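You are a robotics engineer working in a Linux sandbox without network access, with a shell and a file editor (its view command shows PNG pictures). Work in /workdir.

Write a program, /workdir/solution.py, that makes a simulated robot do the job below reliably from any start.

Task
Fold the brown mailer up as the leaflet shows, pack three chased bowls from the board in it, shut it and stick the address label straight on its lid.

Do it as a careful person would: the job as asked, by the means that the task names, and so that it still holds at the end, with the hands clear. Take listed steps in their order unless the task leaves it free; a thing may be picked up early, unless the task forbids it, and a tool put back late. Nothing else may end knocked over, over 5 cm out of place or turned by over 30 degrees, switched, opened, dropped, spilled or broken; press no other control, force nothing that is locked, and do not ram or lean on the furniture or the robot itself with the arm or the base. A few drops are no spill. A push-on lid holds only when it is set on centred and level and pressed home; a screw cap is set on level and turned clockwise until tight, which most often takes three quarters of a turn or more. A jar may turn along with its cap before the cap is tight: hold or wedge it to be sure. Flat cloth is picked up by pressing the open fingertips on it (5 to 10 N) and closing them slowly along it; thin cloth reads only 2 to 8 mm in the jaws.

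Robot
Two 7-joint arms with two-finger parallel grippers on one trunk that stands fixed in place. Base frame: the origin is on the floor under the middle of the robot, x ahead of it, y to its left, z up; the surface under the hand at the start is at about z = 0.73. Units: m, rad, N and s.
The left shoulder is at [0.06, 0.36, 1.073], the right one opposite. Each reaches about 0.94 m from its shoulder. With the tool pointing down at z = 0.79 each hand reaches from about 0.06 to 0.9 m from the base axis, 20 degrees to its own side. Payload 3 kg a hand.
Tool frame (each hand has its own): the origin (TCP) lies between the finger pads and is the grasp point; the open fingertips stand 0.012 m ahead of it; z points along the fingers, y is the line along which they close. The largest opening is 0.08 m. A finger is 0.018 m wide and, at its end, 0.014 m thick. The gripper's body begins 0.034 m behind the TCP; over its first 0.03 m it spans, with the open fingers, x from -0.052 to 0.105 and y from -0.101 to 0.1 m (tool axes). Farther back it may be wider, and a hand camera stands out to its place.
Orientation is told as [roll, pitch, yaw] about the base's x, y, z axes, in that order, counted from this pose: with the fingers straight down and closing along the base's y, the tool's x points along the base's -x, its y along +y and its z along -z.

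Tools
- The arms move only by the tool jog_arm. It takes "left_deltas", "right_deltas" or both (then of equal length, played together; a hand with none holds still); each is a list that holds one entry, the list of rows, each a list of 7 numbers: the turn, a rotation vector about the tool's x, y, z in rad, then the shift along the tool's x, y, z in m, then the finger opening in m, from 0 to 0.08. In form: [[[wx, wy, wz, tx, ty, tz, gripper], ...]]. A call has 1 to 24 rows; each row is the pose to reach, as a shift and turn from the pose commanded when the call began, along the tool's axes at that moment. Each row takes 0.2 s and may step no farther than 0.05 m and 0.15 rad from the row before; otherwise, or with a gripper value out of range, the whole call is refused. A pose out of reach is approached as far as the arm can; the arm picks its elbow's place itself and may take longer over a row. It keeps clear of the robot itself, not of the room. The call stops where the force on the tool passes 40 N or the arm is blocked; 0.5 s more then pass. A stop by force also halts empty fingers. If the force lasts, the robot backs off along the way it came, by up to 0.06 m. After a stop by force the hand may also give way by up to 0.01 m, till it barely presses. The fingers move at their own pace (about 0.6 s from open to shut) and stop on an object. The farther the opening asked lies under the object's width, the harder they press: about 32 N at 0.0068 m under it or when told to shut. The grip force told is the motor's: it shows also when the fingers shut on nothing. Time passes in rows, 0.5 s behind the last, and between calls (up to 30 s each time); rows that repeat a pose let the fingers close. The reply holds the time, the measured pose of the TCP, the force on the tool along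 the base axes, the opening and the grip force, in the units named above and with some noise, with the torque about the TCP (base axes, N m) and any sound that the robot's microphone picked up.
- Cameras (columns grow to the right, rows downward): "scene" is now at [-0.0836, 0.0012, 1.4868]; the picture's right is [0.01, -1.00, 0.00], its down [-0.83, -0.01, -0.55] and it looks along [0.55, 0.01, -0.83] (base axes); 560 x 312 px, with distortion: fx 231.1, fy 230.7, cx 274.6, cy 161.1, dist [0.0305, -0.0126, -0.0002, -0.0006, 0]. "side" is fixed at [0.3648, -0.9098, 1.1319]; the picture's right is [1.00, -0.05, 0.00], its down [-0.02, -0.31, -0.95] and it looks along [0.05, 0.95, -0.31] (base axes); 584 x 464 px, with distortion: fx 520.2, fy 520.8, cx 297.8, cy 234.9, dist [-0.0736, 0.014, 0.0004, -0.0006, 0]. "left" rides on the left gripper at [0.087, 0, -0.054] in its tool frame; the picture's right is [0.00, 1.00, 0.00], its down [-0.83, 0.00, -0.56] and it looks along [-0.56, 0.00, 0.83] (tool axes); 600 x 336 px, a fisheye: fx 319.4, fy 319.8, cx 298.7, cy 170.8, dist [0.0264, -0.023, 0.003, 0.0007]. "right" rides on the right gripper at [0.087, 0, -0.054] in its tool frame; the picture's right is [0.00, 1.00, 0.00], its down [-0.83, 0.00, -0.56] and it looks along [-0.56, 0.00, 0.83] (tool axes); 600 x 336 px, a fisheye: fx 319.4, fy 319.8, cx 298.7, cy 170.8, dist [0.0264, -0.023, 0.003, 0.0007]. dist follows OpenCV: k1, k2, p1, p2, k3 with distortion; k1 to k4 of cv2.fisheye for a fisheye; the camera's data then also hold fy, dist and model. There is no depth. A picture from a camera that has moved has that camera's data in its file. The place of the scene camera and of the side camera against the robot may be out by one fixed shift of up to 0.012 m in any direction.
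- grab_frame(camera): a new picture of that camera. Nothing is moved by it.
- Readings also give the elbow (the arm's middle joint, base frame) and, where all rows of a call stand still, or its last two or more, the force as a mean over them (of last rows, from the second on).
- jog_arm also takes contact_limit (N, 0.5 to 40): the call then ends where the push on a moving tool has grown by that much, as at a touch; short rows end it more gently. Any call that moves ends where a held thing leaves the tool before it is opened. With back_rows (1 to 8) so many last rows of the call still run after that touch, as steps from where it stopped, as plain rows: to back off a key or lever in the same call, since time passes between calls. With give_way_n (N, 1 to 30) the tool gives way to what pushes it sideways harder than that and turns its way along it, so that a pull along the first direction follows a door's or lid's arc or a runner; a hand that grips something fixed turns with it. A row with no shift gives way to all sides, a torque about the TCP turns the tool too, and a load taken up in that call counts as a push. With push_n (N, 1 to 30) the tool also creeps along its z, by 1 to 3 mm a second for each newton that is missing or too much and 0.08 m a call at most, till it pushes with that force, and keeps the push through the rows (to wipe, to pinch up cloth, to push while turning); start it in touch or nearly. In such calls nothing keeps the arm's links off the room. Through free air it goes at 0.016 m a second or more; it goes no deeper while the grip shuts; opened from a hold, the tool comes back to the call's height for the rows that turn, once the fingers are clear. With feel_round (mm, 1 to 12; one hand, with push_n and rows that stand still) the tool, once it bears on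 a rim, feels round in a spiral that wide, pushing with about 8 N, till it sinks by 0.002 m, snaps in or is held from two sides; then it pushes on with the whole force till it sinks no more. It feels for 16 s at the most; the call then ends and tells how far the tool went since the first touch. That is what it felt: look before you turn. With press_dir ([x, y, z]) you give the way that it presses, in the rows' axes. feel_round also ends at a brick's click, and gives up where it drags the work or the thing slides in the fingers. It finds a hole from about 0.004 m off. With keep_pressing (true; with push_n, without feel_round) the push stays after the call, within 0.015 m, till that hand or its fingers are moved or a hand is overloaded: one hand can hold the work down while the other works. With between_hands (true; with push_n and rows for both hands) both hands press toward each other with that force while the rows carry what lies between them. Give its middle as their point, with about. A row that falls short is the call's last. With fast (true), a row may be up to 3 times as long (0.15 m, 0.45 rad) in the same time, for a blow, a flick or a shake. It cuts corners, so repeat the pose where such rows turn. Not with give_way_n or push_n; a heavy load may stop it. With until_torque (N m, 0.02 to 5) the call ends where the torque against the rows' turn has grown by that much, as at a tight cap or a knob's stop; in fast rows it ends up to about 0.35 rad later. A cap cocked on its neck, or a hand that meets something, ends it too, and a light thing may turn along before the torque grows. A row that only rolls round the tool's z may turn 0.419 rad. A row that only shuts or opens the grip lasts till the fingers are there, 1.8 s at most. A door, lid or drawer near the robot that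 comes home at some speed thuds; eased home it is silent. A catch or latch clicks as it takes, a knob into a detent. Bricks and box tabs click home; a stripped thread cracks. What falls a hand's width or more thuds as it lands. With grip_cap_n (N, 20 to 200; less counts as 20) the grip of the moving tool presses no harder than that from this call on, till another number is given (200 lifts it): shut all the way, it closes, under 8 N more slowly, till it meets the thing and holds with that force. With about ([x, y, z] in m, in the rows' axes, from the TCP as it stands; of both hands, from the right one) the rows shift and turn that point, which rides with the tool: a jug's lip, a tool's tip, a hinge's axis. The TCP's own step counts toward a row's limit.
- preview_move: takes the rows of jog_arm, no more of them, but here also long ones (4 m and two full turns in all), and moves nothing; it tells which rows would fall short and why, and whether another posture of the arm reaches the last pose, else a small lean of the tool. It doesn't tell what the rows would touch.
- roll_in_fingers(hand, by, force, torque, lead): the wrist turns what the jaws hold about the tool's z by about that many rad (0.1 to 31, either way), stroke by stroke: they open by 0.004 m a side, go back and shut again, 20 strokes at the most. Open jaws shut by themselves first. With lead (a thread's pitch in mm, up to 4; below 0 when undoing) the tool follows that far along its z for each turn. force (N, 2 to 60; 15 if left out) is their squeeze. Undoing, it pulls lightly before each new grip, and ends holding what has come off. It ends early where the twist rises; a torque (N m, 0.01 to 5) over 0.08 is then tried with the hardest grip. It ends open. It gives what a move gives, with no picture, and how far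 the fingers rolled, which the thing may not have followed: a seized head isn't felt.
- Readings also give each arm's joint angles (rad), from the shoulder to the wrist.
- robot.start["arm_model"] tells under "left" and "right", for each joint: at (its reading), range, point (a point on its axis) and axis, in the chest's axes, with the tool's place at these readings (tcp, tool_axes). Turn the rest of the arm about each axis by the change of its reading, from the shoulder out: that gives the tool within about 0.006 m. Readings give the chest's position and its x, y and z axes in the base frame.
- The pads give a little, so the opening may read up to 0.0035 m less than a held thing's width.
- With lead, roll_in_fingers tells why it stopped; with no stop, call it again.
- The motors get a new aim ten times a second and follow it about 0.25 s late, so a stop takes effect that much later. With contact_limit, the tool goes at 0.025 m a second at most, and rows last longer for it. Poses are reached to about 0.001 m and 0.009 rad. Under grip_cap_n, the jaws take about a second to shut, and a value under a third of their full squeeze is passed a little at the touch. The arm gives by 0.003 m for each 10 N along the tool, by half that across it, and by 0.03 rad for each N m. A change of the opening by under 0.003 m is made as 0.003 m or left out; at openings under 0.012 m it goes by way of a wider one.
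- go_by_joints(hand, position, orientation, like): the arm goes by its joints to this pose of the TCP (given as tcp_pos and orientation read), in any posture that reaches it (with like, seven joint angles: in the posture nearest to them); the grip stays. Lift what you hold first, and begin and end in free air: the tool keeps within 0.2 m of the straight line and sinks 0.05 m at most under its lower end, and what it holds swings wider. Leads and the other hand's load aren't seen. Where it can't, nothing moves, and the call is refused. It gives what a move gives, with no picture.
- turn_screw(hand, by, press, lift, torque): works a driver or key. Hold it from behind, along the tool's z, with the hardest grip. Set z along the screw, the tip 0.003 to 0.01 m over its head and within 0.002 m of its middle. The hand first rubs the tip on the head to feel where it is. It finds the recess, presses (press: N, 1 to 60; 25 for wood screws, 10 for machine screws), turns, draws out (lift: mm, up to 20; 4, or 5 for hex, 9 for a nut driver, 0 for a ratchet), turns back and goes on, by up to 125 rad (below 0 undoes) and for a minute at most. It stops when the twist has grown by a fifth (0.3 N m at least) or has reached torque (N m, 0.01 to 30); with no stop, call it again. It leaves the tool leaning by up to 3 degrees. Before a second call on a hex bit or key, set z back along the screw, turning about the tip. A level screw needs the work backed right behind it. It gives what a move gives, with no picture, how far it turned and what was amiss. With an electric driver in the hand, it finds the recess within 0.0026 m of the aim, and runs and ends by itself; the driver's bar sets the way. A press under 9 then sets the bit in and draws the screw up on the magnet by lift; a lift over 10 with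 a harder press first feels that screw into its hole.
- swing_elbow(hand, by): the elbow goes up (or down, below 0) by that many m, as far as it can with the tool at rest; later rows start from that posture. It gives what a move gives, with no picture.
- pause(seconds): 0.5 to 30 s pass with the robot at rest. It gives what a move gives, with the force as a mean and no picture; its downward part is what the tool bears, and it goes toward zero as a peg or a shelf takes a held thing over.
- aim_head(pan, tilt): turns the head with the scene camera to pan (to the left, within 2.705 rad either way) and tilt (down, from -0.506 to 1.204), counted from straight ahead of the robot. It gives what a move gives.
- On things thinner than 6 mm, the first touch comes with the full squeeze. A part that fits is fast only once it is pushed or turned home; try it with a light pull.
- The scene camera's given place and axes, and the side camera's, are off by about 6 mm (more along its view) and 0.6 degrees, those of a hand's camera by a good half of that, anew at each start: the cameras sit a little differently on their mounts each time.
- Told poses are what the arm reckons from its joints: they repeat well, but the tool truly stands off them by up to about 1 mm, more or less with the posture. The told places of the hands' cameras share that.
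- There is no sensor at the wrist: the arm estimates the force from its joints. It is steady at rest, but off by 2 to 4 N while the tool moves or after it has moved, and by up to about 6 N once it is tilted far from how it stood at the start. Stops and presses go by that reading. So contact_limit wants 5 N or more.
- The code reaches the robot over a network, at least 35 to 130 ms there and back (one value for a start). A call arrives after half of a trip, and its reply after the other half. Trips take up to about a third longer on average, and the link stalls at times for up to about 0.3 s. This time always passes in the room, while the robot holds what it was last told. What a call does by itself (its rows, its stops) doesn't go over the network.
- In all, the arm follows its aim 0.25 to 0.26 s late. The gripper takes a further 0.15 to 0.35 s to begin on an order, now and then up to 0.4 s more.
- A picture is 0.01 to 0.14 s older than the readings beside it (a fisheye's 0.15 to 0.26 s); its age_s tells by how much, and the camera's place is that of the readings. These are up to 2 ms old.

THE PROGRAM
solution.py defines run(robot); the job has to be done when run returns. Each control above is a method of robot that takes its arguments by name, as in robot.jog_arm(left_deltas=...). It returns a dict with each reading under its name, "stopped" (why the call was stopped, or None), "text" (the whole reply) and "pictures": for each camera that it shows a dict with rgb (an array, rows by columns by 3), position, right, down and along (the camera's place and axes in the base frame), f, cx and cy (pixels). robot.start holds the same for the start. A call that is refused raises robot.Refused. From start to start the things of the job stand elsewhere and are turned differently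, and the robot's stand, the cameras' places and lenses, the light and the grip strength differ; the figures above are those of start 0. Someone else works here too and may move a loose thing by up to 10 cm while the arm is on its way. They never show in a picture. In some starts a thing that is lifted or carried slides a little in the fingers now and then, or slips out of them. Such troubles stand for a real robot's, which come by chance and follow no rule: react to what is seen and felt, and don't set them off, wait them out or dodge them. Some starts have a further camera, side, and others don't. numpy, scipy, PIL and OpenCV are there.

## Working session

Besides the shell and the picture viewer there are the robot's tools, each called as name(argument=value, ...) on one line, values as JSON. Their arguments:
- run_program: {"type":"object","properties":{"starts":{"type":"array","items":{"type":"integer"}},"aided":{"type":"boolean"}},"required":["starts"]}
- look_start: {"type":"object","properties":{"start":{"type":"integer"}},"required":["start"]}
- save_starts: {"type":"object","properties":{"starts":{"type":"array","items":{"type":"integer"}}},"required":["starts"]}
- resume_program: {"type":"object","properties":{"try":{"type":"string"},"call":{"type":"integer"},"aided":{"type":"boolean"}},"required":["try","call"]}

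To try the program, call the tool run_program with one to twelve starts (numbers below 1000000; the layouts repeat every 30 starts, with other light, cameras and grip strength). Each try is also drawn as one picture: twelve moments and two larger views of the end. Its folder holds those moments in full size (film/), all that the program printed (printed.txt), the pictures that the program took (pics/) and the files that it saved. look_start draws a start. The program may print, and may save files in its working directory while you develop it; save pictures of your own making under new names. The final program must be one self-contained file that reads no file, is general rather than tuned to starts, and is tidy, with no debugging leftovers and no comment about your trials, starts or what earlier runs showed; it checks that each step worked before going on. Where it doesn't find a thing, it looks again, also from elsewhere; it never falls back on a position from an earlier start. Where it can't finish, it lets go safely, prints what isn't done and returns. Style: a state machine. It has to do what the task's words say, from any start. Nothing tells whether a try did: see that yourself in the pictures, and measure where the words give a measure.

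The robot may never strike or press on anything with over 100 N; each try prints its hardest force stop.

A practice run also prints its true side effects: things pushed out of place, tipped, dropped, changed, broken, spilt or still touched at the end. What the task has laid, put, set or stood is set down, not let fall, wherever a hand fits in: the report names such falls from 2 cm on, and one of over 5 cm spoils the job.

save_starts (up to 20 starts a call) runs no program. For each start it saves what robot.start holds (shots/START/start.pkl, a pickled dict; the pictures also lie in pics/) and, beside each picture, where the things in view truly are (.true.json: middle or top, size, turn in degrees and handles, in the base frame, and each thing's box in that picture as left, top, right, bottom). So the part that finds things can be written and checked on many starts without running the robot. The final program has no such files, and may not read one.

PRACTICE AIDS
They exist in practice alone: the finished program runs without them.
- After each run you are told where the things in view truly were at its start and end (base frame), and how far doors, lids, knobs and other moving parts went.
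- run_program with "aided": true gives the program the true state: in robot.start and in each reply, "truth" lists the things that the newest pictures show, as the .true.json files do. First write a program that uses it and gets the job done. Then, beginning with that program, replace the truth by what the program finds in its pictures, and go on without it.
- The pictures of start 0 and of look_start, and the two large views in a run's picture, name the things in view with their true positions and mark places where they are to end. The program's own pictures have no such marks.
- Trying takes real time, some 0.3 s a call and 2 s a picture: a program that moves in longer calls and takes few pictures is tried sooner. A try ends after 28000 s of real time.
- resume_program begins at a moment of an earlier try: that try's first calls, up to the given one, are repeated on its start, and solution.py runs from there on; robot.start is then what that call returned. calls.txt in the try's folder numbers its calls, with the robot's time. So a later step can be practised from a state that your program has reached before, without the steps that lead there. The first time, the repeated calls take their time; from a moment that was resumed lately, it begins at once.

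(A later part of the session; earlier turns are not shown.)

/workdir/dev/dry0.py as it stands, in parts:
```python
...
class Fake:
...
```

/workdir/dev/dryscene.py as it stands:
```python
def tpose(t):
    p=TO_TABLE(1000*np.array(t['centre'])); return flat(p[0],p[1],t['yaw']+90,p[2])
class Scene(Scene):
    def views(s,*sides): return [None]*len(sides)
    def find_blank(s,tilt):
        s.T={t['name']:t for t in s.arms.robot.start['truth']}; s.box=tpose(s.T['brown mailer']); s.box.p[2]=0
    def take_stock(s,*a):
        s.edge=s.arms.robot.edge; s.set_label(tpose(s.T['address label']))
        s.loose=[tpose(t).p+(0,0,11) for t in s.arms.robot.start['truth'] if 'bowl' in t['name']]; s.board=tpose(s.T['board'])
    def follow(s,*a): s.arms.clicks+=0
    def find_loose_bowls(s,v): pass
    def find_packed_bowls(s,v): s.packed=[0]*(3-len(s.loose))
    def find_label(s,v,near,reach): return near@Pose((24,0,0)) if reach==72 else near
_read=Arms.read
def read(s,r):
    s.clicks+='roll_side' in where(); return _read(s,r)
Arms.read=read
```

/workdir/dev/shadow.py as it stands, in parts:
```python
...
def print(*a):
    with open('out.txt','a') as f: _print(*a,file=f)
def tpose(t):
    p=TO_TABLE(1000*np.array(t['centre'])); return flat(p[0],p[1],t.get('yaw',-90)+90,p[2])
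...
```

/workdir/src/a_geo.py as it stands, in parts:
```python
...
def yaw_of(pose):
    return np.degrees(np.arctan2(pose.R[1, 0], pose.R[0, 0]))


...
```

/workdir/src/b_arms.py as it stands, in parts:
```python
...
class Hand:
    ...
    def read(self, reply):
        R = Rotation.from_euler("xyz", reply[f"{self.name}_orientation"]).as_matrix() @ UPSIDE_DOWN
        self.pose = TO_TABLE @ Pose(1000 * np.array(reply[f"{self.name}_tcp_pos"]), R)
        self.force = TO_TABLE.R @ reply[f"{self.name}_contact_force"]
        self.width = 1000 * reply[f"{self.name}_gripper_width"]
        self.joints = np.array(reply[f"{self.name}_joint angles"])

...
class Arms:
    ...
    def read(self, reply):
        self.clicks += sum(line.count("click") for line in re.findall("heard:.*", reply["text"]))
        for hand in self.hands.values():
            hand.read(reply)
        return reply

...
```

```bash
cd /workdir && sed -n 380,711p src/e_job.py
```

```text
            self.hold_front(LEFT)
        else:
            if self.holding:
                self.let_go(RIGHT)
                self.scene.follow(self.scene.views(LEFT), ["back"])
            self.hold_lid(RIGHT)
            self.look()
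        clicks = self.arms.clicks
        self.roll_side(side)
        if self.arms.clicks > clicks:
            self.latched.add(side)
        if side == RIGHT:
            self.bear_down(LEFT, -6)
            self.rest(RIGHT)
            self.carry(LEFT, self.station(self.depth(65, 260), 220, 240))
        self.let_go(-side)
        self.go({-side: [self.outward(self.arms[-side].aim, -side, 0, -50, 0)]})
        self.angles["back"] = self.angles["front"] = 90

    def fold_ear(self, side, name, push, stroke, way_in, way_out):
        def pusher(first, last, size):
            poses = [push(side, self.angles, angle) for angle in steps(first, last, size)]
            return [item for opening, pose in poses for item in (opening, self.box @ pose)]

        first, deepest, last = stroke
        opening, start = push(side, self.angles, first)
        start = self.box @ start
        way_in = [self.outward(start, side, *shift) for shift in way_in]
        self.travel(side, way_in[0], 22 if (side, name) == (RIGHT, "back ear") else 0)
        self.go({side: [opening, *way_in, start]}, 20)
        self.work({side: pusher(first, deepest, 10)}, 10)
        self.wait(3)
        self.work({side: pusher(deepest, last, 12)}, 14)
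        self.angles[part(side, name)] = springs_back_to(deepest - 8)
        self.go({side: [self.outward(self.arms[side].aim, side, *way_out)]}, 30)

    def raise_side(self, side):
        """The holding hand tips the mailer back, so that a finger gets under the side and raises it."""
        def lifter(first, last, size):
            return [self.box @ side_lift(side, angle) for angle in steps(first, last, size)]

        self.hold_front(-side)
        holder, start = self.arms[-side].aim, self.box @ side_lift(side, 0, 24)
        tipped = [self.box @ tipping(angle) @ self.box.inverse() @ holder.shifted(0, 0, min(angle, 5))
                  for angle in range(0, 25, 3)]
        self.travel(side, self.outward(start, side, 35, -20, 90))
        self.go({side: [0, self.outward(start, side, 14, 0, 40)]})
        self.work({-side: tipped}, 8)
        self.go({side: [self.outward(start, side, 14, 0, 0), start]}, 12)
        self.work({-side: tipped[-2::-1],
                   side: [self.box @ side_lift(side, 20 * share, 24 * (1 - share)) for share in steps(0, 1, 1 / 8)]}, 5)
        self.work({side: lifter(20, 50, 6) + lifter(50, 92, 6)}, 10)
        self.wait(2)
        self.work({side: lifter(92, 52, 10) + lifter(52, 38, 14)}, 20)
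        self.angles[part(side, "outer")] = 40
        self.go({side: [self.outward(self.arms[side].aim, side, 22, 0, 50)]}, 20)

    def hold_lid(self, side):
        """Holds the back wall square, and the mailer down, by the end of the tuck flap."""
        first, now = self.angles["back"], self.arms[side].aim
        pose = self.box @ lid_pinch(side, first)
        above = pose @ Pose((0, 0, -45))
        self.go({side: [70, now.shifted(0, 0, above.p[2] - now.p[2]), above, pose]}, 30)
        self.close_on(side, "tuck flap")
        self.work({side: [(self.box @ lid_pinch(side, angle)).shifted(0, 0, -4)
                          for angle in (first, *steps(first, 93, 3))]}, 4)
        self.angles["back"] = 92

    def roll_side(self, side):
        """Rolls the inner wall over the ears, squeezes it against the outer one and presses its tabs home."""
        def astride(x, z, opening=56):
            return self.box @ straddle(side, x, z, opening)

        def raised(angle):
            x, _, z = side_point(side, (angle, 0, 0), 111.3)[0]
            return astride(side * x + 14, z - 17)

        def bent(angle):
            x, _, z = side_point(side, (90, angle, 0), WALL_HEIGHT + np.interp(angle, (0, 90), (40, 46)))[0]
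            return astride(side * x + 14, z)

        def on_top(z):
            return self.at((side * 99.5, -5, z), attitude(side, -90))

        if self.angles[part(side, "top")] < 25:
            stroke = [raised(38), *map(raised, steps(38, 90, 6)), *map(bent, steps(0, 92, 8))]
        else:
            stroke = [astride(95, 85), astride(95, 62), bent(92)]
        self.travel(side, stroke[0].shifted(0, 0, 70))
        self.go({side: [56, stroke[0]]}, 16)
        self.work({side: stroke[1:]}, 8)
        self.wait(2)
        self.work({side: [astride(64, 42), 42, astride(63, 40, 42), astride(63, 13, 42)]}, 4)
        for opening in (30, 20, 12):
            self.work({side: [opening, astride(105 - opening, 13, opening)]}, GENTLE)
            self.wait(0.5)
        self.work({side: [astride(94, 2, 12)]}, GENTLE)
        self.arms.grip(side, 0)
        self.wait(1)
        self.work({side: [astride(94, 13, 12)]}, GENTLE)
        self.arms.grip(side, 26)
        self.angles.update({part(side, name): 90 for name in ("front ear", "back ear", *SIDE_CHAIN)})
        self.go({side: [astride(94, 72, 12)]}, 20)
        self.go({side: [0, on_top(68)]})
        self.wait(0.5)
        self.work({side: [on_top(56)]}, 4)
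        self.work({side: [on_top(44)]}, 2)
        self.wait(1)
        self.work({side: [on_top(56)]}, GENTLE)
        self.go({side: [on_top(100)]}, 20)

    # ---- the bowls

    def pack(self):
        self.travel(RIGHT, place((320, self.box.p[1], SAFE_HEIGHT), attitude(RIGHT, -45)))
        if self.attempt:
            self.look_into_box()
        for _ in range(3 - len(self.scene.packed)):
            count = len(self.scene.packed)
            self.pack_bowl(*BOWL_PLACES[count])
            self.look_into_box()
            if len(self.scene.packed) <= count:
                raise Failed("the bowl is not in the mailer")

    def look_into_box(self):
        self.travel(LEFT, self.at((0, -30, 120), attitude(LEFT, -90)))
        views = self.scene.views(LEFT, RIGHT)
        self.scene.follow(views, [])
        self.scene.find_packed_bowls(views[0])
        self.go({LEFT: [self.at((-260, -40, 150), attitude(LEFT, -90))]})

    def find_bowl(self):
        """Brings the open left hand over the nearest loose bowl, and returns the middle of its rim."""
        R = attitude(LEFT, -90)
        lookouts = [self.scene.board((0, y, 220)) for y in (-60, 90)] + [self.box((-200, -40, 220))]
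        bowl = None
        for _ in range(8):
            if not self.scene.loose and not lookouts:
                break
            if bowl is not None and not is_apart(bowl, self.scene.loose):
                target = min(self.scene.loose, key=lambda other: np.linalg.norm(other - bowl))
                if height < 100:
                    return target
                bowl, height = target, 75
                self.go({LEFT: [upright_or_leaning(LEFT, (*bowl[:2], height + TIP))]})
            else:
                bowl, height = min(self.scene.loose, key=lambda p: p[1], default=None), 150
                point = lookouts.pop(0) if bowl is None else (bowl[0], bowl[1] - 20, height)
                self.travel(LEFT, place(clear_of_shoulder(LEFT, point), R))
                self.arms.grip(LEFT, 80)
            self.scene.find_loose_bowls(*self.scene.views(LEFT))
        raise Failed("no loose bowl is to be seen")

    def pack_bowl(self, spot, corner):
        R = attitude(LEFT, -90)

        def inside(x, y, z):
            return self.at((x, y, z), R)

        def above(z):
            return upright_or_leaning(LEFT, (*bowl[:2], z + TIP))

        bowl = self.find_bowl()
        self.go({LEFT: [above(55), above(bowl[2] - 11)]}, 15)
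        self.arms.grip(LEFT, 0)
        if not 46 < self.arms[LEFT].width < 58:
            raise Failed("no bowl is in the fingers")
        self.scene.loose = [other for other in self.scene.loose if other is not bowl]
        x, y = spot
        abreast = place((min(bowl[0], self.box.p[0] - 240), self.box((0, y, 0))[1], 54), R)
        self.work({LEFT: [above(54), abreast, inside(-160, y, 54), inside(-150, y, 80), inside(x, y, 80),
                          inside(x, y, 22)]}, 35, bears=())
        self.work({LEFT: [inside(x, y, 13)]}, GENTLE)
        self.arms.grip(LEFT, 62)
        self.go({LEFT: [inside(x, y, 45)]}, 20)
        if corner:
            self.go({LEFT: [24, inside(x, y, 46), inside(x, y - 40, 45), inside(x, y - 40, 14)]}, 15)
            self.work({LEFT: [inside(x, y - 30, 14), inside(corner[0], corner[1] - 33, 14)]}, 6)
            self.go({LEFT: [inside(corner[0], corner[1] - 40, 14)]}, 6)
        self.go({LEFT: [inside(x, -30, 100), 80, inside(0, -30, 120)]})

    # ---- tuck flap, wings and lid

    def fold_tuck(self):
        def pinched(first, last, size):
            return [self.box @ tuck_pinch(angle) for angle in steps(first, last, size)]

        self.hold_wall(RIGHT)
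        pose = self.box @ tuck_pinch(0)
        self.travel(LEFT, pose.shifted(0, 0, 60))
        self.go({LEFT: [40, pose]}, 15)
        self.arms.grip(LEFT, 0)
        self.work({LEFT: pinched(0, 62, 4)})
        self.wait(3)
        self.work({LEFT: pinched(62, 31, 6)})
        self.angles["tuck"] = 33
        self.arms.grip(LEFT, 30)
        self.go({LEFT: [self.arms[LEFT].aim @ Pose((0, 0, -45))]})
        start, end = self.box @ tuck_push(18), self.box @ tuck_push(125)
        self.go({LEFT: [start.shifted(0, 0, 35), start]})
        self.work({LEFT: [self.box @ tuck_push(angle) for angle in steps(18, 125, 6)]}, 6)
        self.wait(5)
        self.work({LEFT: [80, end.shifted(0, -16, 0)]}, GENTLE)
        self.angles["tuck"] = springs_back_to(125)
        self.go({LEFT: [end.shifted(0, -18, 80)]}, 20)
        self.rest(LEFT)
        self.let_go(RIGHT, 40)

    def fold_wing(self, side):
        def pusher(first, last, size):
            return [self.box @ wing_push(side, angle) for angle in steps(first, last, size)]

        start = self.box @ wing_push(side, -12)
        self.travel(side, self.outward(start, side, 80, -20, 90))
        self.hold_wall(-side)
        self.go({side: [0, self.outward(start, side, 40, 0, 20), start]}, 25)
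        self.work({side: pusher(-12, 164, 8)}, 8)
        self.wait(6)
        self.work({side: pusher(164, 80, 12)}, 12)
        self.angles[part(side, "wing")] = 88
        self.go({side: [self.outward(self.arms[side].aim, side, 90, -30, 50)]})
        self.let_go(-side, 40)

    def bend_lid(self):
        def drawn(first, last):
            return [self.box @ lid_draw(angle) for angle in steps(first, last, 3)]

        first = self.angles["lid"]
        start = self.box @ lid_draw(first)
        self.travel(RIGHT, start.shifted(0, 0, 70))
        self.go({RIGHT: [0, start.shifted(0, 0, 18)]}, 10)
        self.work({RIGHT: [start]}, GENTLE)
        self.work({RIGHT: drawn(first, 78)}, 6)
        self.wait(3)
        self.work({RIGHT: drawn(78, 45)}, 8)
        self.angles["lid"] = springs_back_to(78)
        self.go({RIGHT: [self.arms[RIGHT].aim.shifted(0, 0, 60)]}, 12)

    def shut(self):
        def astride(states):
            poses = [lid_straddle(*state) for state in states]
            return [item for opening, pose in poses for item in (opening, self.box @ pose)]

        tuck = self.angles["tuck"]
        opening, start = astride([(60, tuck)])
        home = astride([(90, 114, 1)])[1]
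        stop = self.box @ backstop()
        behind = self.outward(stop, LEFT, 0, 22, 0)
        self.travel(LEFT, self.outward(behind, LEFT, 130, 0, 130), 25)
        self.go({LEFT: [80, self.outward(behind, LEFT, 20, 10, 70), behind]}, 25)
        self.work({LEFT: [stop]}, GENTLE)
        self.travel(RIGHT, self.outward(start, RIGHT, 20, -15, 90))
        self.go({RIGHT: [opening, start.shifted(0, 0, 50)]}, 15)
        self.work({RIGHT: [start]}, 4)
        self.work({RIGHT: astride((60, angle) for angle in steps(tuck, 118, 4))}, GENTLE)
        self.wait(0.5)
        self.work({RIGHT: astride((angle, 179 - angle) for angle in steps(60, 70, 2))}, GENTLE)
        self.work({RIGHT: astride([(72, 114, 0.25), (74, 114, 0.45)])}, GENTLE)
        self.go({LEFT: [behind, self.outward(behind, LEFT, 30, 25, 30), self.outward(behind, LEFT, 170, 10, 60)]}, 25)
        self.work({RIGHT: astride((angle, 114, min((angle - 70) / 8, 1)) for angle in steps(74, 90, 2))}, GENTLE)
        self.bear_down(RIGHT, 7)
        self.wait(3)
        self.work({RIGHT: [home]}, GENTLE)
        self.angles["lid"] = 90
        self.go({RIGHT: [home.shifted(0, 0, 70)]}, 12)

    # ---- the label

    def stick_label(self):
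        label = self.label_on_lid() if self.attempt else None
        if not label:
            self.take_label()
            self.lay_label()
            self.look("lid")
            label = self.label_on_lid()
        if not label:
            raise Failed("the label is not on the lid")
        self.press_label(label)
        self.labelled = True

    def take_label(self):
        self.travel(RIGHT, place(clear_of_shoulder(RIGHT, self.scene.label((-40, -20, 130))), attitude(RIGHT, -60)))
        label = self.scene.find_label(self.scene.views(RIGHT), self.scene.label, 120)
        if not label:
            raise Failed("the label is not on its feeder")
        self.scene.set_label(label)
        pinch = label @ label_pinch(-8, -25, 4)
        before = pinch.shifted(*label.R @ (0, -30, 30))
        self.travel(RIGHT, before.shifted(0, 0, 70), 20)
        self.go({RIGHT: [44, before]}, 15)
        self.go({RIGHT: [pinch]}, 8)
        self.arms.grip(RIGHT, 0)
        self.work({RIGHT: [pinch.shifted(*label.R @ (0, -14, 70))]}, 5)

    def lay_label(self):
        """Sets the label's far edge on the lid and rolls it down from there, allowing for how it sits in the fingers."""
        self.travel(LEFT, self.at((-50, 150, 225), attitude(LEFT, 60)))
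        self.travel(RIGHT, self.box @ label_lowered(LABEL_TOUCH + 40))
        self.go({RIGHT: [self.box @ label_lowered(LABEL_TOUCH + 15)]}, 10)
        views = self.scene.views(LEFT)
        self.scene.follow(views, [])
        held = self.scene.find_label(views, self.arms[RIGHT].pose @ HELD_LABEL, 18)
        if not held:
            raise Failed("the label is not in the fingers")
        slip = (self.arms[RIGHT].pose @ HELD_LABEL).inverse() @ held
        regrip = HELD_LABEL @ flat(slip.p[0], 0, yaw_of(slip)).inverse() @ HELD_LABEL.inverse()
        heights = steps(LABEL_TOUCH + 15, 16, 3)
        self.work({RIGHT: [self.box @ label_lowered(height) @ regrip for height in heights]}, GENTLE)
        self.wait(1)
        self.work({RIGHT: [8, self.arms[RIGHT].aim @ Pose((0, -4, 0))]}, GENTLE)
        self.wait(1)
        self.go({RIGHT: [self.outward(self.arms[RIGHT].aim, RIGHT, 0, -30, 0)]}, GENTLE)
        self.go({RIGHT: [self.outward(self.arms[RIGHT].aim, RIGHT, 0, -20, 70)]}, 15)
        self.travel(LEFT, self.at((-200, 100, SAFE_HEIGHT), attitude(LEFT, 20)))

    def label_on_lid(self):
        return self.scene.find_label(self.scene.views(LEFT, RIGHT), self.box @ Pose((0, 0, RIM + 1)), 72)

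    def press_label(self, label):
        """Dabs the label down all over, from its stuck end on."""
        def tip(x, y, z):
            return label @ place((x, y, z), attitude(RIGHT, -90))

        spots = [(x, y) for y in (30, 10, -10, -30) for x in (-15, 15)]
        self.travel(RIGHT, tip(*spots[0], 60))
        self.go({RIGHT: [0, tip(*spots[0], 12)]}, 15)
        self.work({RIGHT: [tip(*spot, z) for spot in spots for z in (8, -5, -5, -5, 8)]}, 5)
        self.go({RIGHT: [tip(*spots[-1], 60)]}, 20)


def run(robot):
    Job(robot).run()
```

```bash
cd /workdir && ls dev && cat dev/res dev/mk3 dev/final dev/ed.py dev/o && cat dev/shadow.py 2>/dev/null | head -150
```

```text
chk.py
dev.py
dev2.py
dq.py
dry.py
dry0.py
dryscene.py
e1.py
e10.py
e11.py
e12.py
e13.py
e14.py
e15.py
e16.py
e17.py
e18.py
e19.py
e2.py
e20.py
e3.py
e4.py
e5.py
e6.py
e7.py
e8.py
e9.py
e_job_old.py
ed.py
fake.py
final
k2.py
kin.py
lg.py
lib0.py
mk
mk2
mk3
o
o1.py
o2.py
o3.py
opt.py
opt_ear.py
r1.py
r2.py
res
scan.py
shadow.py
show.py
stage.py
steps.py
t1.py
t2.py
t3.py
t4.py
t5.py
t6.py
truth.py
upto.py
v0.py
v1.py
v2.py
v3.py
v4.py
v5.py
v6.py
v7.py
v8.py
x1.py
x2.py
x3.py
x4.py
x5.py
x6.py
#!/usr/bin/env python3
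"""res RUN TIME extra.py|first[:last] -> builds solution.py to resume at the last call up to TIME"""
import sys,pickle,glob,os,subprocess,numpy as np,re
os.chdir('/workdir'); RUN,T=sys.argv[1],float(sys.argv[2])
f=open(f'runs/{RUN}/log.pkl','rb'); L=[]
while f.peek(1): L.append(pickle.load(f))
i=max(i for i,r in enumerate(L) if r['time']<=T+0.5); r=L[i]
nxt=L[min(i+1,len(L)-1)]
S=nxt.get('job') if len(sys.argv)>4 else r.get('job')
P=lambda p:(np.array(p[0]).tolist(),np.array(p[1]).tolist())
if not S:
    exec(open('dev/dry0.py').read()); n=int(RUN.split('start')[1])%30; fk_=Fake(n,0,False); TT={t['name']:t for t in fk_.start['truth']}
    D=[pickle.load(open(p,'rb')) for p in sorted(glob.glob(f'runs/{RUN}/p*.pkl'))]; k=max(k for k,d in enumerate(D) if d['reply']['time']<=T+0.5); d=D[k]
    out=open(f'runs/{RUN}/out.txt').read(); m=[m for m in re.finditer(r'<\d+ t(\d+)> M=(\S+),(\S+),(\S+)',out) if float(m[1])<=T+1][-1]
    Q=lambda p:(p.p.tolist(),p.R.tolist())
    S=dict(box=Q(flat(*map(float,m.groups()[1:]))),angles={a:float(b) for a,b in d['expected'][2].items()},edge=float(re.search(r'edge (\d+)',out)[1]),board=Q(flat(*tpose(TT['board']).p[:2],yaw_of(tpose(TT['board'])),10)),label=Q(tpose(TT['address label'])),
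      loose=[(tpose(t).p+(0,0,11)).tolist() for t in fk_.start['truth'] if 'bowl' in t['name']],packed=[],mounts={c:P(next(e['mount'] for e in D[7:] if c in e['picture'].get('camera',c) and e['picture']['f']==fk_.start['pictures'][c]['f'])) if 0 else P(pickle.load(open(sorted(glob.glob(f'runs/{RUN}/p*_{c}.pkl'))[4],'rb'))['mount']) for c in('left','right')},redness={a:float(b) for a,b in d['redness'].items()},holding=[],latched=[])
S['aim']={k:P(a) for k,a in nxt['aim'].items()}
calls=[l.split() for l in open(f'runs/{RUN}/calls.txt')]; call=max(int(c[0]) for c in calls if c[0].isdigit() and float(c[1])<=r['time']+0.06)
x=sys.argv[3]
subprocess.run(['dev/mk3']+[x]*x.endswith('.py'))
with open('solution.py','a') as f:
    f.write(f'\nSTATE={S!r}\n')
    if not x.endswith('.py'): f.write(f'def run(robot): go_on(resumed(robot),{x.replace(":",",")})\n')
print("try",RUN,'call',call,'t',r['time'],r['where'])
#!/bin/bash
cd /workdir; cat src/a_geo.py src/b_arms.py src/c_moves.py src/d_layout.py src/d_view.py src/d_scene.py dev/dev2.py dev/shadow.py src/e_job.py $(for f in "$@"; do echo dev/$f; done) > solution.py; python3 -c "import ast;ast.parse(open('solution.py').read())"
#!/bin/bash
cd /workdir; cat src/a_geo.py src/b_arms.py src/c_moves.py src/d_layout.py src/d_view.py src/d_scene.py src/e_job.py > solution.py; python3 -c "import ast;ast.parse(open('solution.py').read())"
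def sub(p,a,b,n=1):
    s=open(p).read(); assert s.count(a)==n,(p,a,s.count(a)); open(p,'w').write(s.replace(a,b))
def between(p,a,b,new):
    s=open(p).read(); i=s.index(a); j=s.index(b,i); open(p,'w').write(s[:i]+new+s[j:])
G='src/a_geo.py'; A='src/b_arms.py'; M='src/c_moves.py'; L='src/d_layout.py'; V='src/d_view.py'; S='src/d_scene.py'; J='src/e_job.py'
#!/bin/bash
sed -e 's/the force on the tool passed its limit at 40 N.*t=/OVER t=/; s/(the readings are.*//; s/<succeeds:2//' /workdir/runs/$1/out.txt | cut -c1-${2:-170}

# ---- dev: vision with the truth beside it
_print=print
def print(*a):
    with open('out.txt','a') as f: _print(*a,file=f)
def tpose(t):
    p=TO_TABLE(1000*np.array(t['centre'])); return flat(p[0],p[1],t.get('yaw',-90)+90,p[2])
def err(a,b):
    d=b.inverse()@a; return f'{d.p[0]:.0f},{d.p[1]:.0f},{yaw_of(d):.0f}'
def abbr(k): return ''.join(w[0] for w in k.split()).upper()
class Scene(Scene):
    n=0; truth={}; bowls=[]
    def view(s,c):
        g=s.arms.robot.grab_frame(camera=c); s.n+=1
        for t in g.get('truth') or []: s.truth[t['name']]=(s.arms.reply['time'],t)
        s.bowls=[tpose(t).p for t in g.get('truth') or [] if 'bowl' in t['name']] or s.bowls
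        pickle.dump({'picture':g['pictures'][c],'truth':g.get('truth'),'reply':{k:v for k,v in s.arms.reply.items() if k not in('pictures','truth')},'expected':(s.box.p,s.box.R,dict(s.angles)),'mount':(s.mounts[c].p,s.mounts[c].R),'redness':s.card_redness,'where':where()},open(f'p{s.n:02d}_{c}.pkl','wb'))
        return View(c,g['pictures'][c],s.mounts[c],s.arms.hands.values())
    def fresh(s,name):
        t,x=s.truth.get(name,(-9,None)); return x if t==s.arms.reply['time'] else None
    def take_stock(s,*a):
        try: super().take_stock(*a)
        finally: print('   stock',f'M={s.box.p[:2]} y{yaw_of(s.box):.0f} edge',s.edge and round(s.edge),*[f'{n[-6:]} e{err(p,tpose(s.truth[n][1]))}' for n,p in (('brown mailer',s.box),('board',s.board),('address label',s.label)) if p and n in s.truth],*[s.mounts[c].p for c in HAND.values()])
    def follow(s,views,creases):
        old=s.box; super().follow(views,creases); names=[n for c in creases for n in (c[:1] if isinstance(c,tuple) else (c,))]
        T={TN[k[13:]]:s.fresh(k)['now'] for k in s.truth if k.startswith('brown mailer ') and s.fresh(k) and 'now' in s.fresh(k)}; M=s.fresh('brown mailer')
        print(f'   <{s.n} t{s.arms.reply["time"]:.0f}> M={s.box.p[0]:.0f},{s.box.p[1]:.0f},{yaw_of(s.box):.0f} d={err(s.box,old)}',f'e={err(s.box,tpose(M))}' if M else '',f'q{clearness(s.sights(views,s.angles),s.box):.1f}',
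              *[f'{abbr(k)}={s.angles[k]:.0f}'+(f'({T[k]:.0f})' if k in T else '') for k in s.angles if k in names or abs(T.get(k,s.angles[k])-s.angles[k])>6])
    def find_loose_bowls(s,v):
        super().find_loose_bowls(v); print(f'   <{s.n}> loose',*[f'{b[0]:.0f},{b[1]:.0f}'+(f'(e{min(np.linalg.norm((b-t)[:2]) for t in s.bowls):.0f})' if s.bowls else '') for b in s.loose])
    def find_packed_bowls(s,v):
        super().find_packed_bowls(v); print('   packed',*[f'{b[0]:.0f},{b[1]:.0f}' for b in s.packed])
    def find_label(s,views,near,reach):
        p=super().find_label(views,near,reach); t=s.fresh('address label')
        print(f'   <{s.n}> label',p and err(p,near),p and t and f"e={p.p-tpose(t).p} y{yaw_of(p)-yaw_of(tpose(t)):.0f} t{t['tilt']}"); return p
```

```bash
cd /workdir && cat dev/dry.py; cat dev/lg.py; nproc; free -g
```

```text
exec(open('/workdir/dev/dry0.py').read())
import io,contextlib
if os.environ.get('EL'): EL.update(eval(os.environ['EL']))
for arg in sys.argv[1].split(','):
    n,e=arg.split(':'); r=Fake(int(n),float(e),len(sys.argv)>2); r.job=Job(r)
    with contextlib.redirect_stdout(io.StringIO()) as out:
        try: r.job.run()
        except Failed as t: print('FAILED',t)
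    print(f'== {arg} t={r.st["time"]:.0f} calls={r.calls} swings={r.swings}',*[l for l in out.getvalue().split('\n') if l.startswith(('Not','FAIL','Trouble'))])
    G={}
    for (kind,w),(v,x) in r.issues.items():
        if not ('card' in kind and v>-2.5): G.setdefault(kind,[]).append((v,x,w))
    for kind,L in G.items():
        seen={}
        for v,x,w in L:
            k=w.split('<')[0].split(':')[0]
            if k not in seen or v<seen[k][0]: seen[k]=(v,x,w)
        print('  '+kind+':',' | '.join(f'{v:.0f} {x} @{w}' for v,x,w in list(seen.values())[:5]),f'(+{len(seen)-5})'*(len(seen)>5))
import sys,pickle,numpy as np
np.set_printoptions(precision=1,suppress=True,linewidth=220)
f=open(f'/workdir/runs/{sys.argv[1]}/log.pkl','rb'); L=[]
while f.peek(1): L.append(pickle.load(f))
a,b=float(sys.argv[2]),float(sys.argv[3])
H=sys.argv[4] if len(sys.argv)>4 else 'lr'
T=lambda p:np.array([-p[1],p[0],p[2]])
for i,r in enumerate(L):
    if a<=r['time']<=b:
        o=[]
        for h,k in (('left',-1),('right',1)):
            if h[0] in H:
                p=T(np.array(r[h+'_tcp_pos'])*1000)-(0,0,730)
                o.append(f"{h[0]} {p} F{np.round(T(r[h+'_contact_force']))} w{1000*r[h+'_gripper_width']:.0f}"+(f" q{np.round(r[h+'_joint angles'],2).tolist()}" if 'q' in H else ''))
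        print(f"{r['time']:.0f}",*o,r['where'])
2
               total        used        free      shared  buff/cache   available
Mem:               3           0           3           0           0           3
Swap:              0           0           0
```

```bash
cd /workdir && cat dev/dry0.py dev/dev2.py; cat dev/fake.py | head -120
```

```text
"""joint-level dry run: dry.py layout edge [card]"""
import sys,pickle,json,glob,os
os.chdir('/workdir')
for f in 'src/a_geo.py src/b_arms.py src/c_moves.py src/d_layout.py src/d_view.py src/d_scene.py dev/chk.py dev/dev2.py dev/dryscene.py src/e_job.py'.split(): exec(compile(open(f).read(),f,'exec'))
DRY=True
class Fake:
    class Refused(Exception): pass
    def __init__(s,n,edge,card):
        s.start=pickle.load(open(f'shots/{n}/start.pkl','rb')); s.edge=edge; s.card=card; s.issues={}; s.rec=[]
        T={}
        for f in glob.glob(f'shots/{n}/pics/*.true.json'):
            d=json.load(open(f))
            for t in (d if isinstance(d,list) else d['things']): T[t['name']+(str(t['centre']) if 'bowl' in t['name'] else '')]=t
        if 'board' not in T:
            b=sorted(t['centre'] for k,t in T.items() if 'bowl' in k); T['board']={'name':'board','centre':np.mean(b,0),'yaw':np.degrees(np.arctan2(b[-1][1]-b[0][1],b[-1][0]-b[0][0]))-90}
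        s.start['truth']=list(T.values()); s.st={k:v for k,v in s.start.items() if k not in('truth','pictures')}; s.st.update(text='',stopped=None); s.calls=0; s.swings=0
        s.q={h:np.array(s.st[h+'_joint angles']) for h in HAND.values()}; s.w={h:80 for h in s.q}; s.lim={h:np.array(s.start['arm_model'][h]['range']).T for h in s.q}
    def issue(s,kind,value,extra=''):
        k=(kind,where())
        if k not in s.issues or value<s.issues[k][0]: s.issues[k]=(value,extra)
    def ik(s,h,q,p,R):
        lo,hi=s.lim[h]; q=np.array(q,float)
        for _ in range(40):
            P,A,t,Q=fk(h,q); e=np.r_[p-t,0.3*Rotation.from_matrix(R@Q.T).as_rotvec()]
            if np.linalg.norm(e)<1e-4: break
            J=np.vstack([np.cross(A,t-P).T,A.T*0.3])
            for _ in range(2):
                d=J.T@np.linalg.solve(J@J.T+1e-4*np.eye(6),e); J=J*~((q+d<lo+.03)|(q+d>hi-.03))
            q=np.clip(q+d*min(1,0.1/np.abs(d).max()),lo+.03,hi-.03)
        if np.linalg.norm(e)>2e-3: s.issue('REACH '+h,-1000*np.linalg.norm(e),str(np.round(q,1)))
        m=np.minimum(q-lo,hi-q)
        if m.min()<0.06: s.issue('limit '+h,m.min(),f'j{m.argmin()+1}')
        return q
    def tell(s):
        for h,q in s.q.items():
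            _,_,t,R=fk(h,q); s.st[h+'_tcp_pos']=list(t); s.st[h+'_orientation']=list(Rotation.from_matrix(R@UPSIDE_DOWN).as_euler('xyz')); s.st[h+'_joint angles']=list(q)
        return dict(s.st)
    def check(s,free):
        g=gap(s.q['left'],s.q['right'])
        if g[0]<20: s.issue('gap',g[0],f'{g[1]}/{g[2]}')
        T={}
        for h,q in s.q.items():
            P,_,t,R=fk(h,q); T[h]=TO_TABLE@Pose(1000*t,R); W=TO_TABLE(1000*P)
            if h=='left' and W[3,0]<-450: s.issue('elbow',W[3,0])
            if W[5,1]<70 and abs(W[5,0])<260: s.issue('trunk '+h,W[5,1],str(W[5].round()))
            if s.card:
                sc=s.job.scene; pts,l=hand_pts(s.w[h]); Q=T[h](pts)
                if Q[l>=4][:,2].min()<4 and Q[l>=4][Q[l>=4][:,2]<4][:,1].max()>s.edge: s.issue('table '+h,Q[l>=4][:,2].min())
                if sc.feeder:
                    d=np.maximum(distance_to(sc.feeder,FEEDER,Q),Q[:,2]-75).min()
                    if d<6: s.issue('feeder '+h,d)
                    d=min(np.maximum(np.linalg.norm(Q[:,:2]-b[:2],axis=1)-27,Q[:,2]-32).min() for b in sc.loose+[vec(0,0,0)])
                    if d<6 and 'pack' not in where(): s.issue('bowl '+h,d)
                if free and h in free and T[h].p[2]<330:
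                    n,(d,b)=min(hcard(T[h],s.w[h],sc.angles,sc.box).items(),key=lambda t:t[1][0])
                    if d<3: s.issue('card '+h,d,f'{n}:{b}')
        if np.linalg.norm(T['left'].p-T['right'].p)<300:
            d=hh(T['left'],s.w['left'],T['right'],s.w['right'])
            if d[0]<6: s.issue('hands',*d)
    def jog_arm(s,**kw):
        s.calls+=1; base={h:fk(h,s.q[h])[2:] for h in s.q}; rows={h:np.array(kw[h+'_deltas'][0]) for h in s.q if h+'_deltas' in kw}
        f=sys._getframe(); free=False
        while f: free|=f.f_code.co_name=='go'; f=f.f_back
        n=len(next(iter(rows.values()))); assert n<=24
        for i in range(n):
            for h,r in rows.items():
                prev=r[i-1] if i else np.zeros(7); r=r[i]
                assert np.linalg.norm(r[3:6]-prev[3:6])<=0.05,'shift'; assert (Rotation.from_rotvec(prev[:3]).inv()*Rotation.from_rotvec(r[:3])).magnitude()<=0.15,'turn'; assert 0<=r[6]<=0.08
                t,R=base[h]; s.q[h]=s.ik(h,s.q[h],t+R@r[3:6],R@Rotation.from_rotvec(r[:3]).as_matrix()); s.w[h]=r[6]*1000
                k=where(); s.st[h+'_gripper_width']=r[6] or (0.052 if 'pack' in k else 0.009 if 'hold_wall' in k else 0.0003 if 'label' in k else 0.003)
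            s.rec.append(('row',where(),{h:(base[h][0]+base[h][1]@r[i][3:6],base[h][1]@Rotation.from_rotvec(r[i][:3]).as_matrix()) for h,r in rows.items()}))
            if s.card is not None: s.check(free and rows)
        s.st['time']+=0.5+0.2*n; return s.tell()
    def go_by_joints(s,hand,position,orientation,like):
        s.swings+=1; q0=s.q[hand]; q1=s.ik(hand,like,np.array(position),Rotation.from_euler('xyz',orientation).as_matrix()@UPSIDE_DOWN)
        a,b=fk(hand,q0)[2],fk(hand,q1)[2]
        for u in np.linspace(0,1,7)[1:]:
            s.q[hand]=q0+u*(q1-q0); p=fk(hand,s.q[hand])[2]; d=1000*segd(p,p,a,b+1e-6)
            if d>45: s.issue('bulge',-d,hand)
            if p[2]<min(a[2],b[2])-0.02: s.issue('sinks',1000*(p[2]-min(a[2],b[2])),hand)
            s.check([hand])
        s.st['time']+=2.5; return s.tell()
    def pause(s,seconds): s.st['time']+=seconds; return s.tell()
    def aim_head(s,**k): return s.tell()
    def grab_frame(s,camera): s.st['time']+=0.2; return {}

# ---- dev helpers
import pickle
np.set_printoptions(precision=1,suppress=True,linewidth=200)
def short(n): return ''.join(w[0] for w in n[13:].split()).upper() if 'lid'!=n[13:] else 'LID'
TN={'front wall':'front','back wall':'back','lid':'lid','tuck flap':'tuck'}
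for _s in HAND.values():
    TN.update({f'{_s} front ear':f'{_s} front ear',f'{_s} back ear':f'{_s} back ear',f'{_s} outer wall':f'{_s} outer',f'{_s} wall top':f'{_s} top',f'{_s} inner wall':f'{_s} inner',f'{_s} lid wing':f'{_s} wing'})
PRESET={}; LOG=[]
def reach(side,T):
    d=T.inverse()((side*360,60,343))+(0,0,207); return np.hypot(np.hypot(d[0],d[1])-88,d[2])
START=[None]
def fk(h,q,S=None):
    S=S or START[0]
    m=S['arm_model'][h]; R=np.eye(3); t=np.array(S['chest position'],float); P=[];A=[]
    for p,a,q0,qq in zip(m['point'],m['axis'],m['at'],q):
        p=np.array(p);a=np.array(a)/np.linalg.norm(a); P.append(R@p+t); A.append(R@a)
        r=Rotation.from_rotvec(a*(qq-q0)).as_matrix(); t=t+R@(p-r@p); R=R@r
    return np.array(P),np.array(A),R@np.array(m['tcp'])+t,R@np.array(m['tool_axes']).T
def caps(h,q):
    P,A,tcp,R=fk(h,q); W=P[5]; f=-A[4] if A[4]@(W-P[3])<0 else A[4]; n=A[5]*(-1 if h=='left' else 1); z=R[:,2]
    c7=tcp-0.207*z
    return {'fork':(W+.085*n,W+.085*n-.13*f,.043),'fore':(W-.26*f,W-.17*f+.03*n,.055),'l6':(W-.01*n,W+.04*n,.048),'l6b':(W,c7,.045),'l7':(c7-.04*z,c7+.09*z,.045),'body':(tcp-.07*z-.075*R[:,1],tcp-.07*z+.075*R[:,1],.03),'elbow':(P[3]-.06*A[3],P[3]+.06*A[3],.06)}
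def segd(a,b,c,d):
    s=np.linspace(0,1,12)[:,None]; p=a+s*(b-a); u=d-c; t=np.clip((p-c)@u/(u@u),0,1)[:,None]; return np.linalg.norm(p-c-t*u,axis=1).min()
def gap(ql,qr):
    L,R=caps('left',ql),caps('right',qr)
    return min((round(1000*(segd(a,b,c,d)-r-s)),i,j) for i,(a,b,r) in L.items() for j,(c,d,s) in R.items())
DRY=False
import sys
def where():
    f=sys._getframe(); o=[]
    while f:
        if isinstance(f.f_locals.get('self'),Job) and f.f_code.co_name not in('run','<lambda>','carry_out'): o.append(f'{f.f_code.co_name}:{f.f_lineno-f.f_code.co_firstlineno}'); job=f.f_locals['self']
        f=f.f_back
    return '<'.join(o[:2])
def snapshot():
    f=sys._getframe()
    while f:
        j=f.f_locals.get('self')
        if isinstance(j,Job) and hasattr(j,'labelled'):
            s=j.scene; P=lambda p:p and (p.p.tolist(),p.R.tolist())
            return dict(box=P(s.box),angles={k:float(v) for k,v in s.angles.items()},edge=s.edge and float(s.edge),board=P(s.board),label=P(s.label),loose=[b.tolist() for b in s.loose],packed=[b.tolist() for b in s.packed],mounts={c:P(m) for c,m in s.mounts.items()},redness={c:float(v) for c,v in s.card_redness.items()},holding=list(j.holding),latched=list(j.latched))
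        f=f.f_back
def resumed(robot):
    job=Job(robot); s=job.scene; S=STATE; P=lambda p:Pose(p[0],np.array(p[1]))
    s.box=P(S['box']); s.angles.update(S['angles']); s.edge=S['edge']; s.board=P(S['board']); s.set_label(P(S['label'])); s.loose=[np.array(b) for b in S['loose']]; s.packed=[np.array(b) for b in S['packed']]
    s.mounts.update({c:P(m) for c,m in S['mounts'].items()}); s.card_redness=S['redness']; job.holding=set(S['holding']); job.latched=set(S['latched'])
    for k,h in job.arms.hands.items():
        if robot.start[h.name+'_finger_force']>5: h.opening=0.0
        a=P(S['aim'][k])
        if np.linalg.norm(a.p-h.pose.p)<15: h.aim=a
    return job
def go_on(job,first,last=99):
    S=job.states()[first:last]; job.states=lambda:S; job.run()
def truth(job,*cams):
    T={t['name']:t for c in cams or ('scene',) for t in job.arms.robot.grab_frame(camera=c)['truth']}
    return {('box' if n=='brown mailer' else TN.get(n[13:],n)):t for n,t in T.items()}
Arms0=Arms
class Arms(Arms0):
    def __init__(s,robot):
        START[0]=robot.start; s.reply=robot.start; super().__init__(robot)
    def read(s,r):
        super().read(r); s.reply=r
        if DRY: return r
        LOG.append({**{k:v for k,v in r.items() if k not in ('pictures','truth')},'where':where(),'aim':{k:(s[k].aim.p,s[k].aim.R) for k in HAND},'job':snapshot()}); pickle.dump(LOG[-1],open('log.pkl','ab'))
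        g=gap(r['left_joint angles'],r['right_joint angles'])
        if g[0]<15: print('   gap',g,f"t={r['time']:.0f}",where())
        for l in s.reply['text'].split('\n'):
            if l and not l.startswith(('time','left_','right_','chest','head','left joints allow','right joints allow','stops so far')): print('   !!',l[:130],f"t={r['time']:.0f}",where())
        return r
    def sh(s,tag,*sides):
        o=f'[{tag}] t={s.reply["time"]:.0f}'
        for k in sides:
            h=s[k]; o+=f' {h.name[0]} tip={h.pose((0,0,TIP))} e={h.pose.p-h.aim.p} F={h.force} w={h.width:.1f}'
        print(o)
"""dry run: fake.py [try] -> runs solution.py against a kinematic stand-in, from the last pickled picture of that try"""
import sys,pickle,runpy,numpy as np,os,glob
from scipy.spatial.transform import Rotation as Rot
D=np.diag([-1.,1,-1])
class Fake:
    class Refused(Exception): pass
    def __init__(s,start):
        s.start=start; s.st={k:v for k,v in start.items() if k!='truth'}; s.st['text']=''; s.st['stopped']=None; s.first=True; s.n=0
    def jog_arm(s,**kw):
        s.n+=1
        for h in('left','right'):
            if h+'_deltas' in kw:
                rows=np.array(kw[h+'_deltas'][0]); assert len(rows)<=24
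                prev=np.zeros(7)
                for r in rows:
                    assert np.linalg.norm(r[3:6]-prev[3:6])<=0.05,'shift'; assert (Rot.from_rotvec(prev[:3]).inv()*Rot.from_rotvec(r[:3])).magnitude()<=0.15,'turn'; assert 0<=r[6]<=0.08; prev=r
                R=Rot.from_euler('xyz',s.st[h+'_orientation']).as_matrix()@D
                s.st[h+'_tcp_pos']=list(np.array(s.st[h+'_tcp_pos'])+R@r[3:6]); s.st[h+'_orientation']=list(Rot.from_matrix(R@Rot.from_rotvec(r[:3]).as_matrix()@D).as_euler('xyz')); s.st[h+'_gripper_width']=r[6]
        s.st['time']+=0.5+0.2*len(rows); return dict(s.st)
    def pause(s,seconds): s.st['time']+=seconds; return dict(s.st)
    def aim_head(s,**k): return dict(s.st)
    def grab_frame(s,camera):
        r=dict(s.st); r['pictures']={camera:next(iter(s.start['pictures'].values()))}; return r
f=sys.argv[1]
start={**pickle.load(open('/workdir/shots/19/start.pkl','rb')),**pickle.load(open(f,'rb'))}
os.makedirs('/tmp/fake',exist_ok=True); os.chdir('/tmp/fake')
runpy.run_path('/workdir/solution.py')['run'](Fake(start))
```

```bash
cd /workdir && python3 - <<'E'
exec(open('dev/dry0.py').read())
for n in range(30):
    f=Fake(n,0,False); T={t['name']:t for t in f.start['truth']}
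    o=[]
    for k in ('brown mailer','board','address label'):
        p=tpose(T[k]); o.append(f'{p.p[0]:5.0f},{p.p[1]:4.0f},{yaw_of(p):4.0f}')
    print(n,*o)
E
```

```text
0    -5, 393,  37  -362, 444,  15   370, 427, -26
1   -49, 602,  -3  -410, 614,  10   358, 596,  35
2  -116, 479, -39  -424, 565, -10   315, 434,  32
3    14, 487, -18  -352, 501,  13   297, 422,  -4
4   -70, 437, -12  -358, 537, -25   383, 492,  10
5   -51, 521, -67  -281, 563,   2   355, 376, -20
6    15, 538,  10  -390, 618,  -1   341, 506, -26
7   -33, 562,  36  -392, 543,   1   311, 481,   8
8   -66, 427, -17  -355, 556, -11   381, 435,  21
9     6, 589, -21  -298, 696, -12   384, 670, -23
10   -34, 492, -25  -375, 589,   5   302, 493,  -8
11   -10, 426, -14  -407, 499,   8   327, 477, -33
12   -63, 571,  -3  -407, 631,  25   291, 573,  16
13    -2, 590,  23  -319, 596,   8   373, 537,  -7
14  -115, 484,  -5  -415, 509,   7   315, 330, -26
15   -34, 551,  74  -405, 522,  25   279, 480,  -3
16   -56, 549,   1  -397, 645,  19   275, 514, -25
17    21, 433, -20  -392, 502,  13   314, 486, -13
18   -18, 543,  31  -363, 557, -16   389, 526,   9
19    -1, 546,   0  -350, 619,  19   323, 528,  -2
20   -52, 408, -26  -372, 450,  -2   298, 451,  20
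21  -130, 616,  11  -482, 755,  13   219, 700,   7
22   -75, 599, -50  -385, 629,   4   339, 613, -36
23   -76, 574, -19  -351, 685, -11   358, 555,  30
24    52, 501,  16  -325, 564, -17   368, 522,  18
25    -9, 497, -23  -340, 556,  25   308, 440, -23
26   -17, 580, -24  -438, 587,  -3   337, 535,   6
27    54, 498,   6  -315, 501, -23   337, 483,   6
28   -69, 421,   2  -421, 518,  -6   276, 467,  -4
29   -31, 448, -28  -353, 510, -26   396, 459, -11
```

```bash
cd /workdir && cat dev/dryscene.py dev/chk.py | head -80; python3 - <<'E'
exec(open('dev/dry0.py').read())
f=Fake(0,0,False); print([t['name'] for t in f.start['truth']])
for n in range(30):
    f=Fake(n,0,False); T={t['name']:t for t in f.start['truth']}
    print(n,[(k,tpose(t).p.round().tolist()) for k,t in T.items() if 'leaf' in k or 'mat' in k or 'feeder' in k])
E
```

```text
def tpose(t):
    p=TO_TABLE(1000*np.array(t['centre'])); return flat(p[0],p[1],t['yaw']+90,p[2])
class Scene(Scene):
    def views(s,*sides): return [None]*len(sides)
    def find_blank(s,tilt):
        s.T={t['name']:t for t in s.arms.robot.start['truth']}; s.box=tpose(s.T['brown mailer']); s.box.p[2]=0
    def take_stock(s,*a):
        s.edge=s.arms.robot.edge; s.set_label(tpose(s.T['address label']))
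        s.loose=[tpose(t).p+(0,0,11) for t in s.arms.robot.start['truth'] if 'bowl' in t['name']]; s.board=tpose(s.T['board'])
    def follow(s,*a): s.arms.clicks+=0
    def find_loose_bowls(s,v): pass
    def find_packed_bowls(s,v): s.packed=[0]*(3-len(s.loose))
    def find_label(s,v,near,reach): return near@Pose((24,0,0)) if reach==72 else near
_read=Arms.read
def read(s,r):
    s.clicks+='roll_side' in where(); return _read(s,r)
Arms.read=read

# ---- dev only: clearance checks
def _poly_pts(P,d=3.0):
    xy=P[:,:2]; lo=xy.min(0); hi=xy.max(0); out=[]
    for a,b in zip(xy,np.roll(xy,-1,0)):
        n=max(2,int(np.linalg.norm(b-a)/d)); out+=list(np.linspace(a,b,n,endpoint=False))
    for x in np.arange(lo[0]+3,hi[0],6):
        for y in np.arange(lo[1]+3,hi[1],6):
            if cv2.pointPolygonTest(xy.astype(np.float32),(float(x),float(y)),False)>0: out.append((x,y))
    out=np.array(out); return np.c_[out,np.full(len(out),MID)]
PPTS={n:_poly_pts(v[3]) for n,v in PANELS.items()}
BOXN=['tip','tip','fin','fin','fin2','fin2','body','body2','block','stalk','cam','wrist']
def box_sdf(P,B):
    c=(B[:,0]+B[:,1])/2; h=(B[:,1]-B[:,0])/2
    q=np.abs(P[:,None,:]-c)-h
    d=np.linalg.norm(np.maximum(q,0),axis=2)+np.minimum(q.max(2),0)
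    q=np.stack([np.hypot(P[:,0],P[:,1])-44,q[:,-1,2]],1)
    d[:,-1]=np.linalg.norm(np.maximum(q,0),axis=1)+np.minimum(q.max(1),0)
    return d
_hp={}
def hand_pts(w):
    w=round(w)
    if w not in _hp:
        out=[];lab=[]
        for i,(lo,hi) in enumerate(hand_boxes(w)[:-1]):
            g=np.stack(np.meshgrid(*[np.linspace(a,b,max(2,int((b-a)/9)+1)) for a,b in zip(lo,hi)],indexing='ij'),-1).reshape(-1,3)
            e=((np.abs(g-lo)<1e-6)|(np.abs(g-hi)<1e-6)).sum(1)>=2
            out+=list(g[e]); lab+=[i]*e.sum()
        for z in np.linspace(-108,-270,10):
            for a in range(0,360,24): out.append((44*cos(a),44*sin(a),z)); lab.append(11)
        _hp[w]=(np.array(out),np.array(lab))
    return _hp[w]
def hh(A,wa,B,wb):
    best=(1e9,'')
    for (A,wa,B,wb,sw) in ((A,wa,B,wb,0),(B,wb,A,wa,1)):
        P,l=hand_pts(wa); d=box_sdf((B.inverse()@A)(P),hand_boxes(wb)); i,j=np.unravel_index(d.argmin(),d.shape)
        n=(BOXN[l[i]],BOXN[j])
        if d[i,j]<best[0]: best=(d[i,j],'/'.join(n[::-1] if sw else n))
    return best
def hcard(T,w,angles,frame=Pose(),skip=()):
    """clearance of each panel to the hand; fingers are ignored on the panels in skip"""
    F=fold(angles); out={}; B=hand_boxes(w); Ti=T.inverse()@frame
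    for n in PANELS:
        d=box_sdf((Ti@F[n])(PPTS[n]),B).min(0)-MID
        if n in skip: d[:6]=1e3
        out[n]=(d.min(),BOXN[d.argmin()])
    return out
def worst(d,k=2):
    return ' '.join(f'{n}:{v[1]}={v[0]:.0f}' for n,v in sorted(d.items(),key=lambda t:t[1][0])[:k])
def henv(T,w):
    P,l=hand_pts(w); Q=T(P); m=l>=2
    lo=Q[m][:,2].min(); low=Q[Q[:,2]<85]; low2=Q[Q[:,2]<38]
    return lo,(low[:,0].min(),low[:,0].max()) if len(low) else (0,0),(low2[:,0].min(),low2[:,0].max()) if len(low2) else (0,0)
['brown mailer', 'chased bowl', 'brown mailer inside', 'chased bowl', 'chased bowl', 'address label', 'board', 'leaflet', 'brown mailer right inner wall', 'brown mailer right back ear', 'brown mailer right wall top', 'brown mailer right lid wing', 'brown mailer left lid wing', 'brown mailer right outer wall', 'brown mailer left back ear', 'brown mailer left inner wall']
0 [('leaflet', [-60.0, 825.0, 133.0])]
1 [('label feeder', [333.0, 631.0, 37.0])]
2 [('label feeder', [292.0, 470.0, 37.0])]
3 []
4 []
5 []
6 [('label feeder', [359.0, 545.0, 37.0])]
7 [('label feeder', [305.0, 524.0, 37.0])]
8 []
9 []
10 [('label feeder', [308.0, 536.0, 37.0])]
11 []
12 [('label feeder', [280.0, 614.0, 37.0])]
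13 []
14 [('leaflet', [-124.0, 864.0, 133.0])]
15 []
16 [('label feeder', [293.0, 553.0, 37.0])]
17 [('label feeder', [324.0, 528.0, 37.0])]
18 [('label feeder', [382.0, 569.0, 37.0])]
19 []
20 []
21 []
22 [('label feeder', [364.0, 648.0, 37.0])]
23 []
24 [('label feeder', [355.0, 563.0, 37.0])]
25 [('label feeder', [325.0, 480.0, 37.0])]
26 []
27 [('label feeder', [332.0, 525.0, 37.0])]
28 [('leaflet', [-40.0, 886.0, 133.0])]
29 []
```

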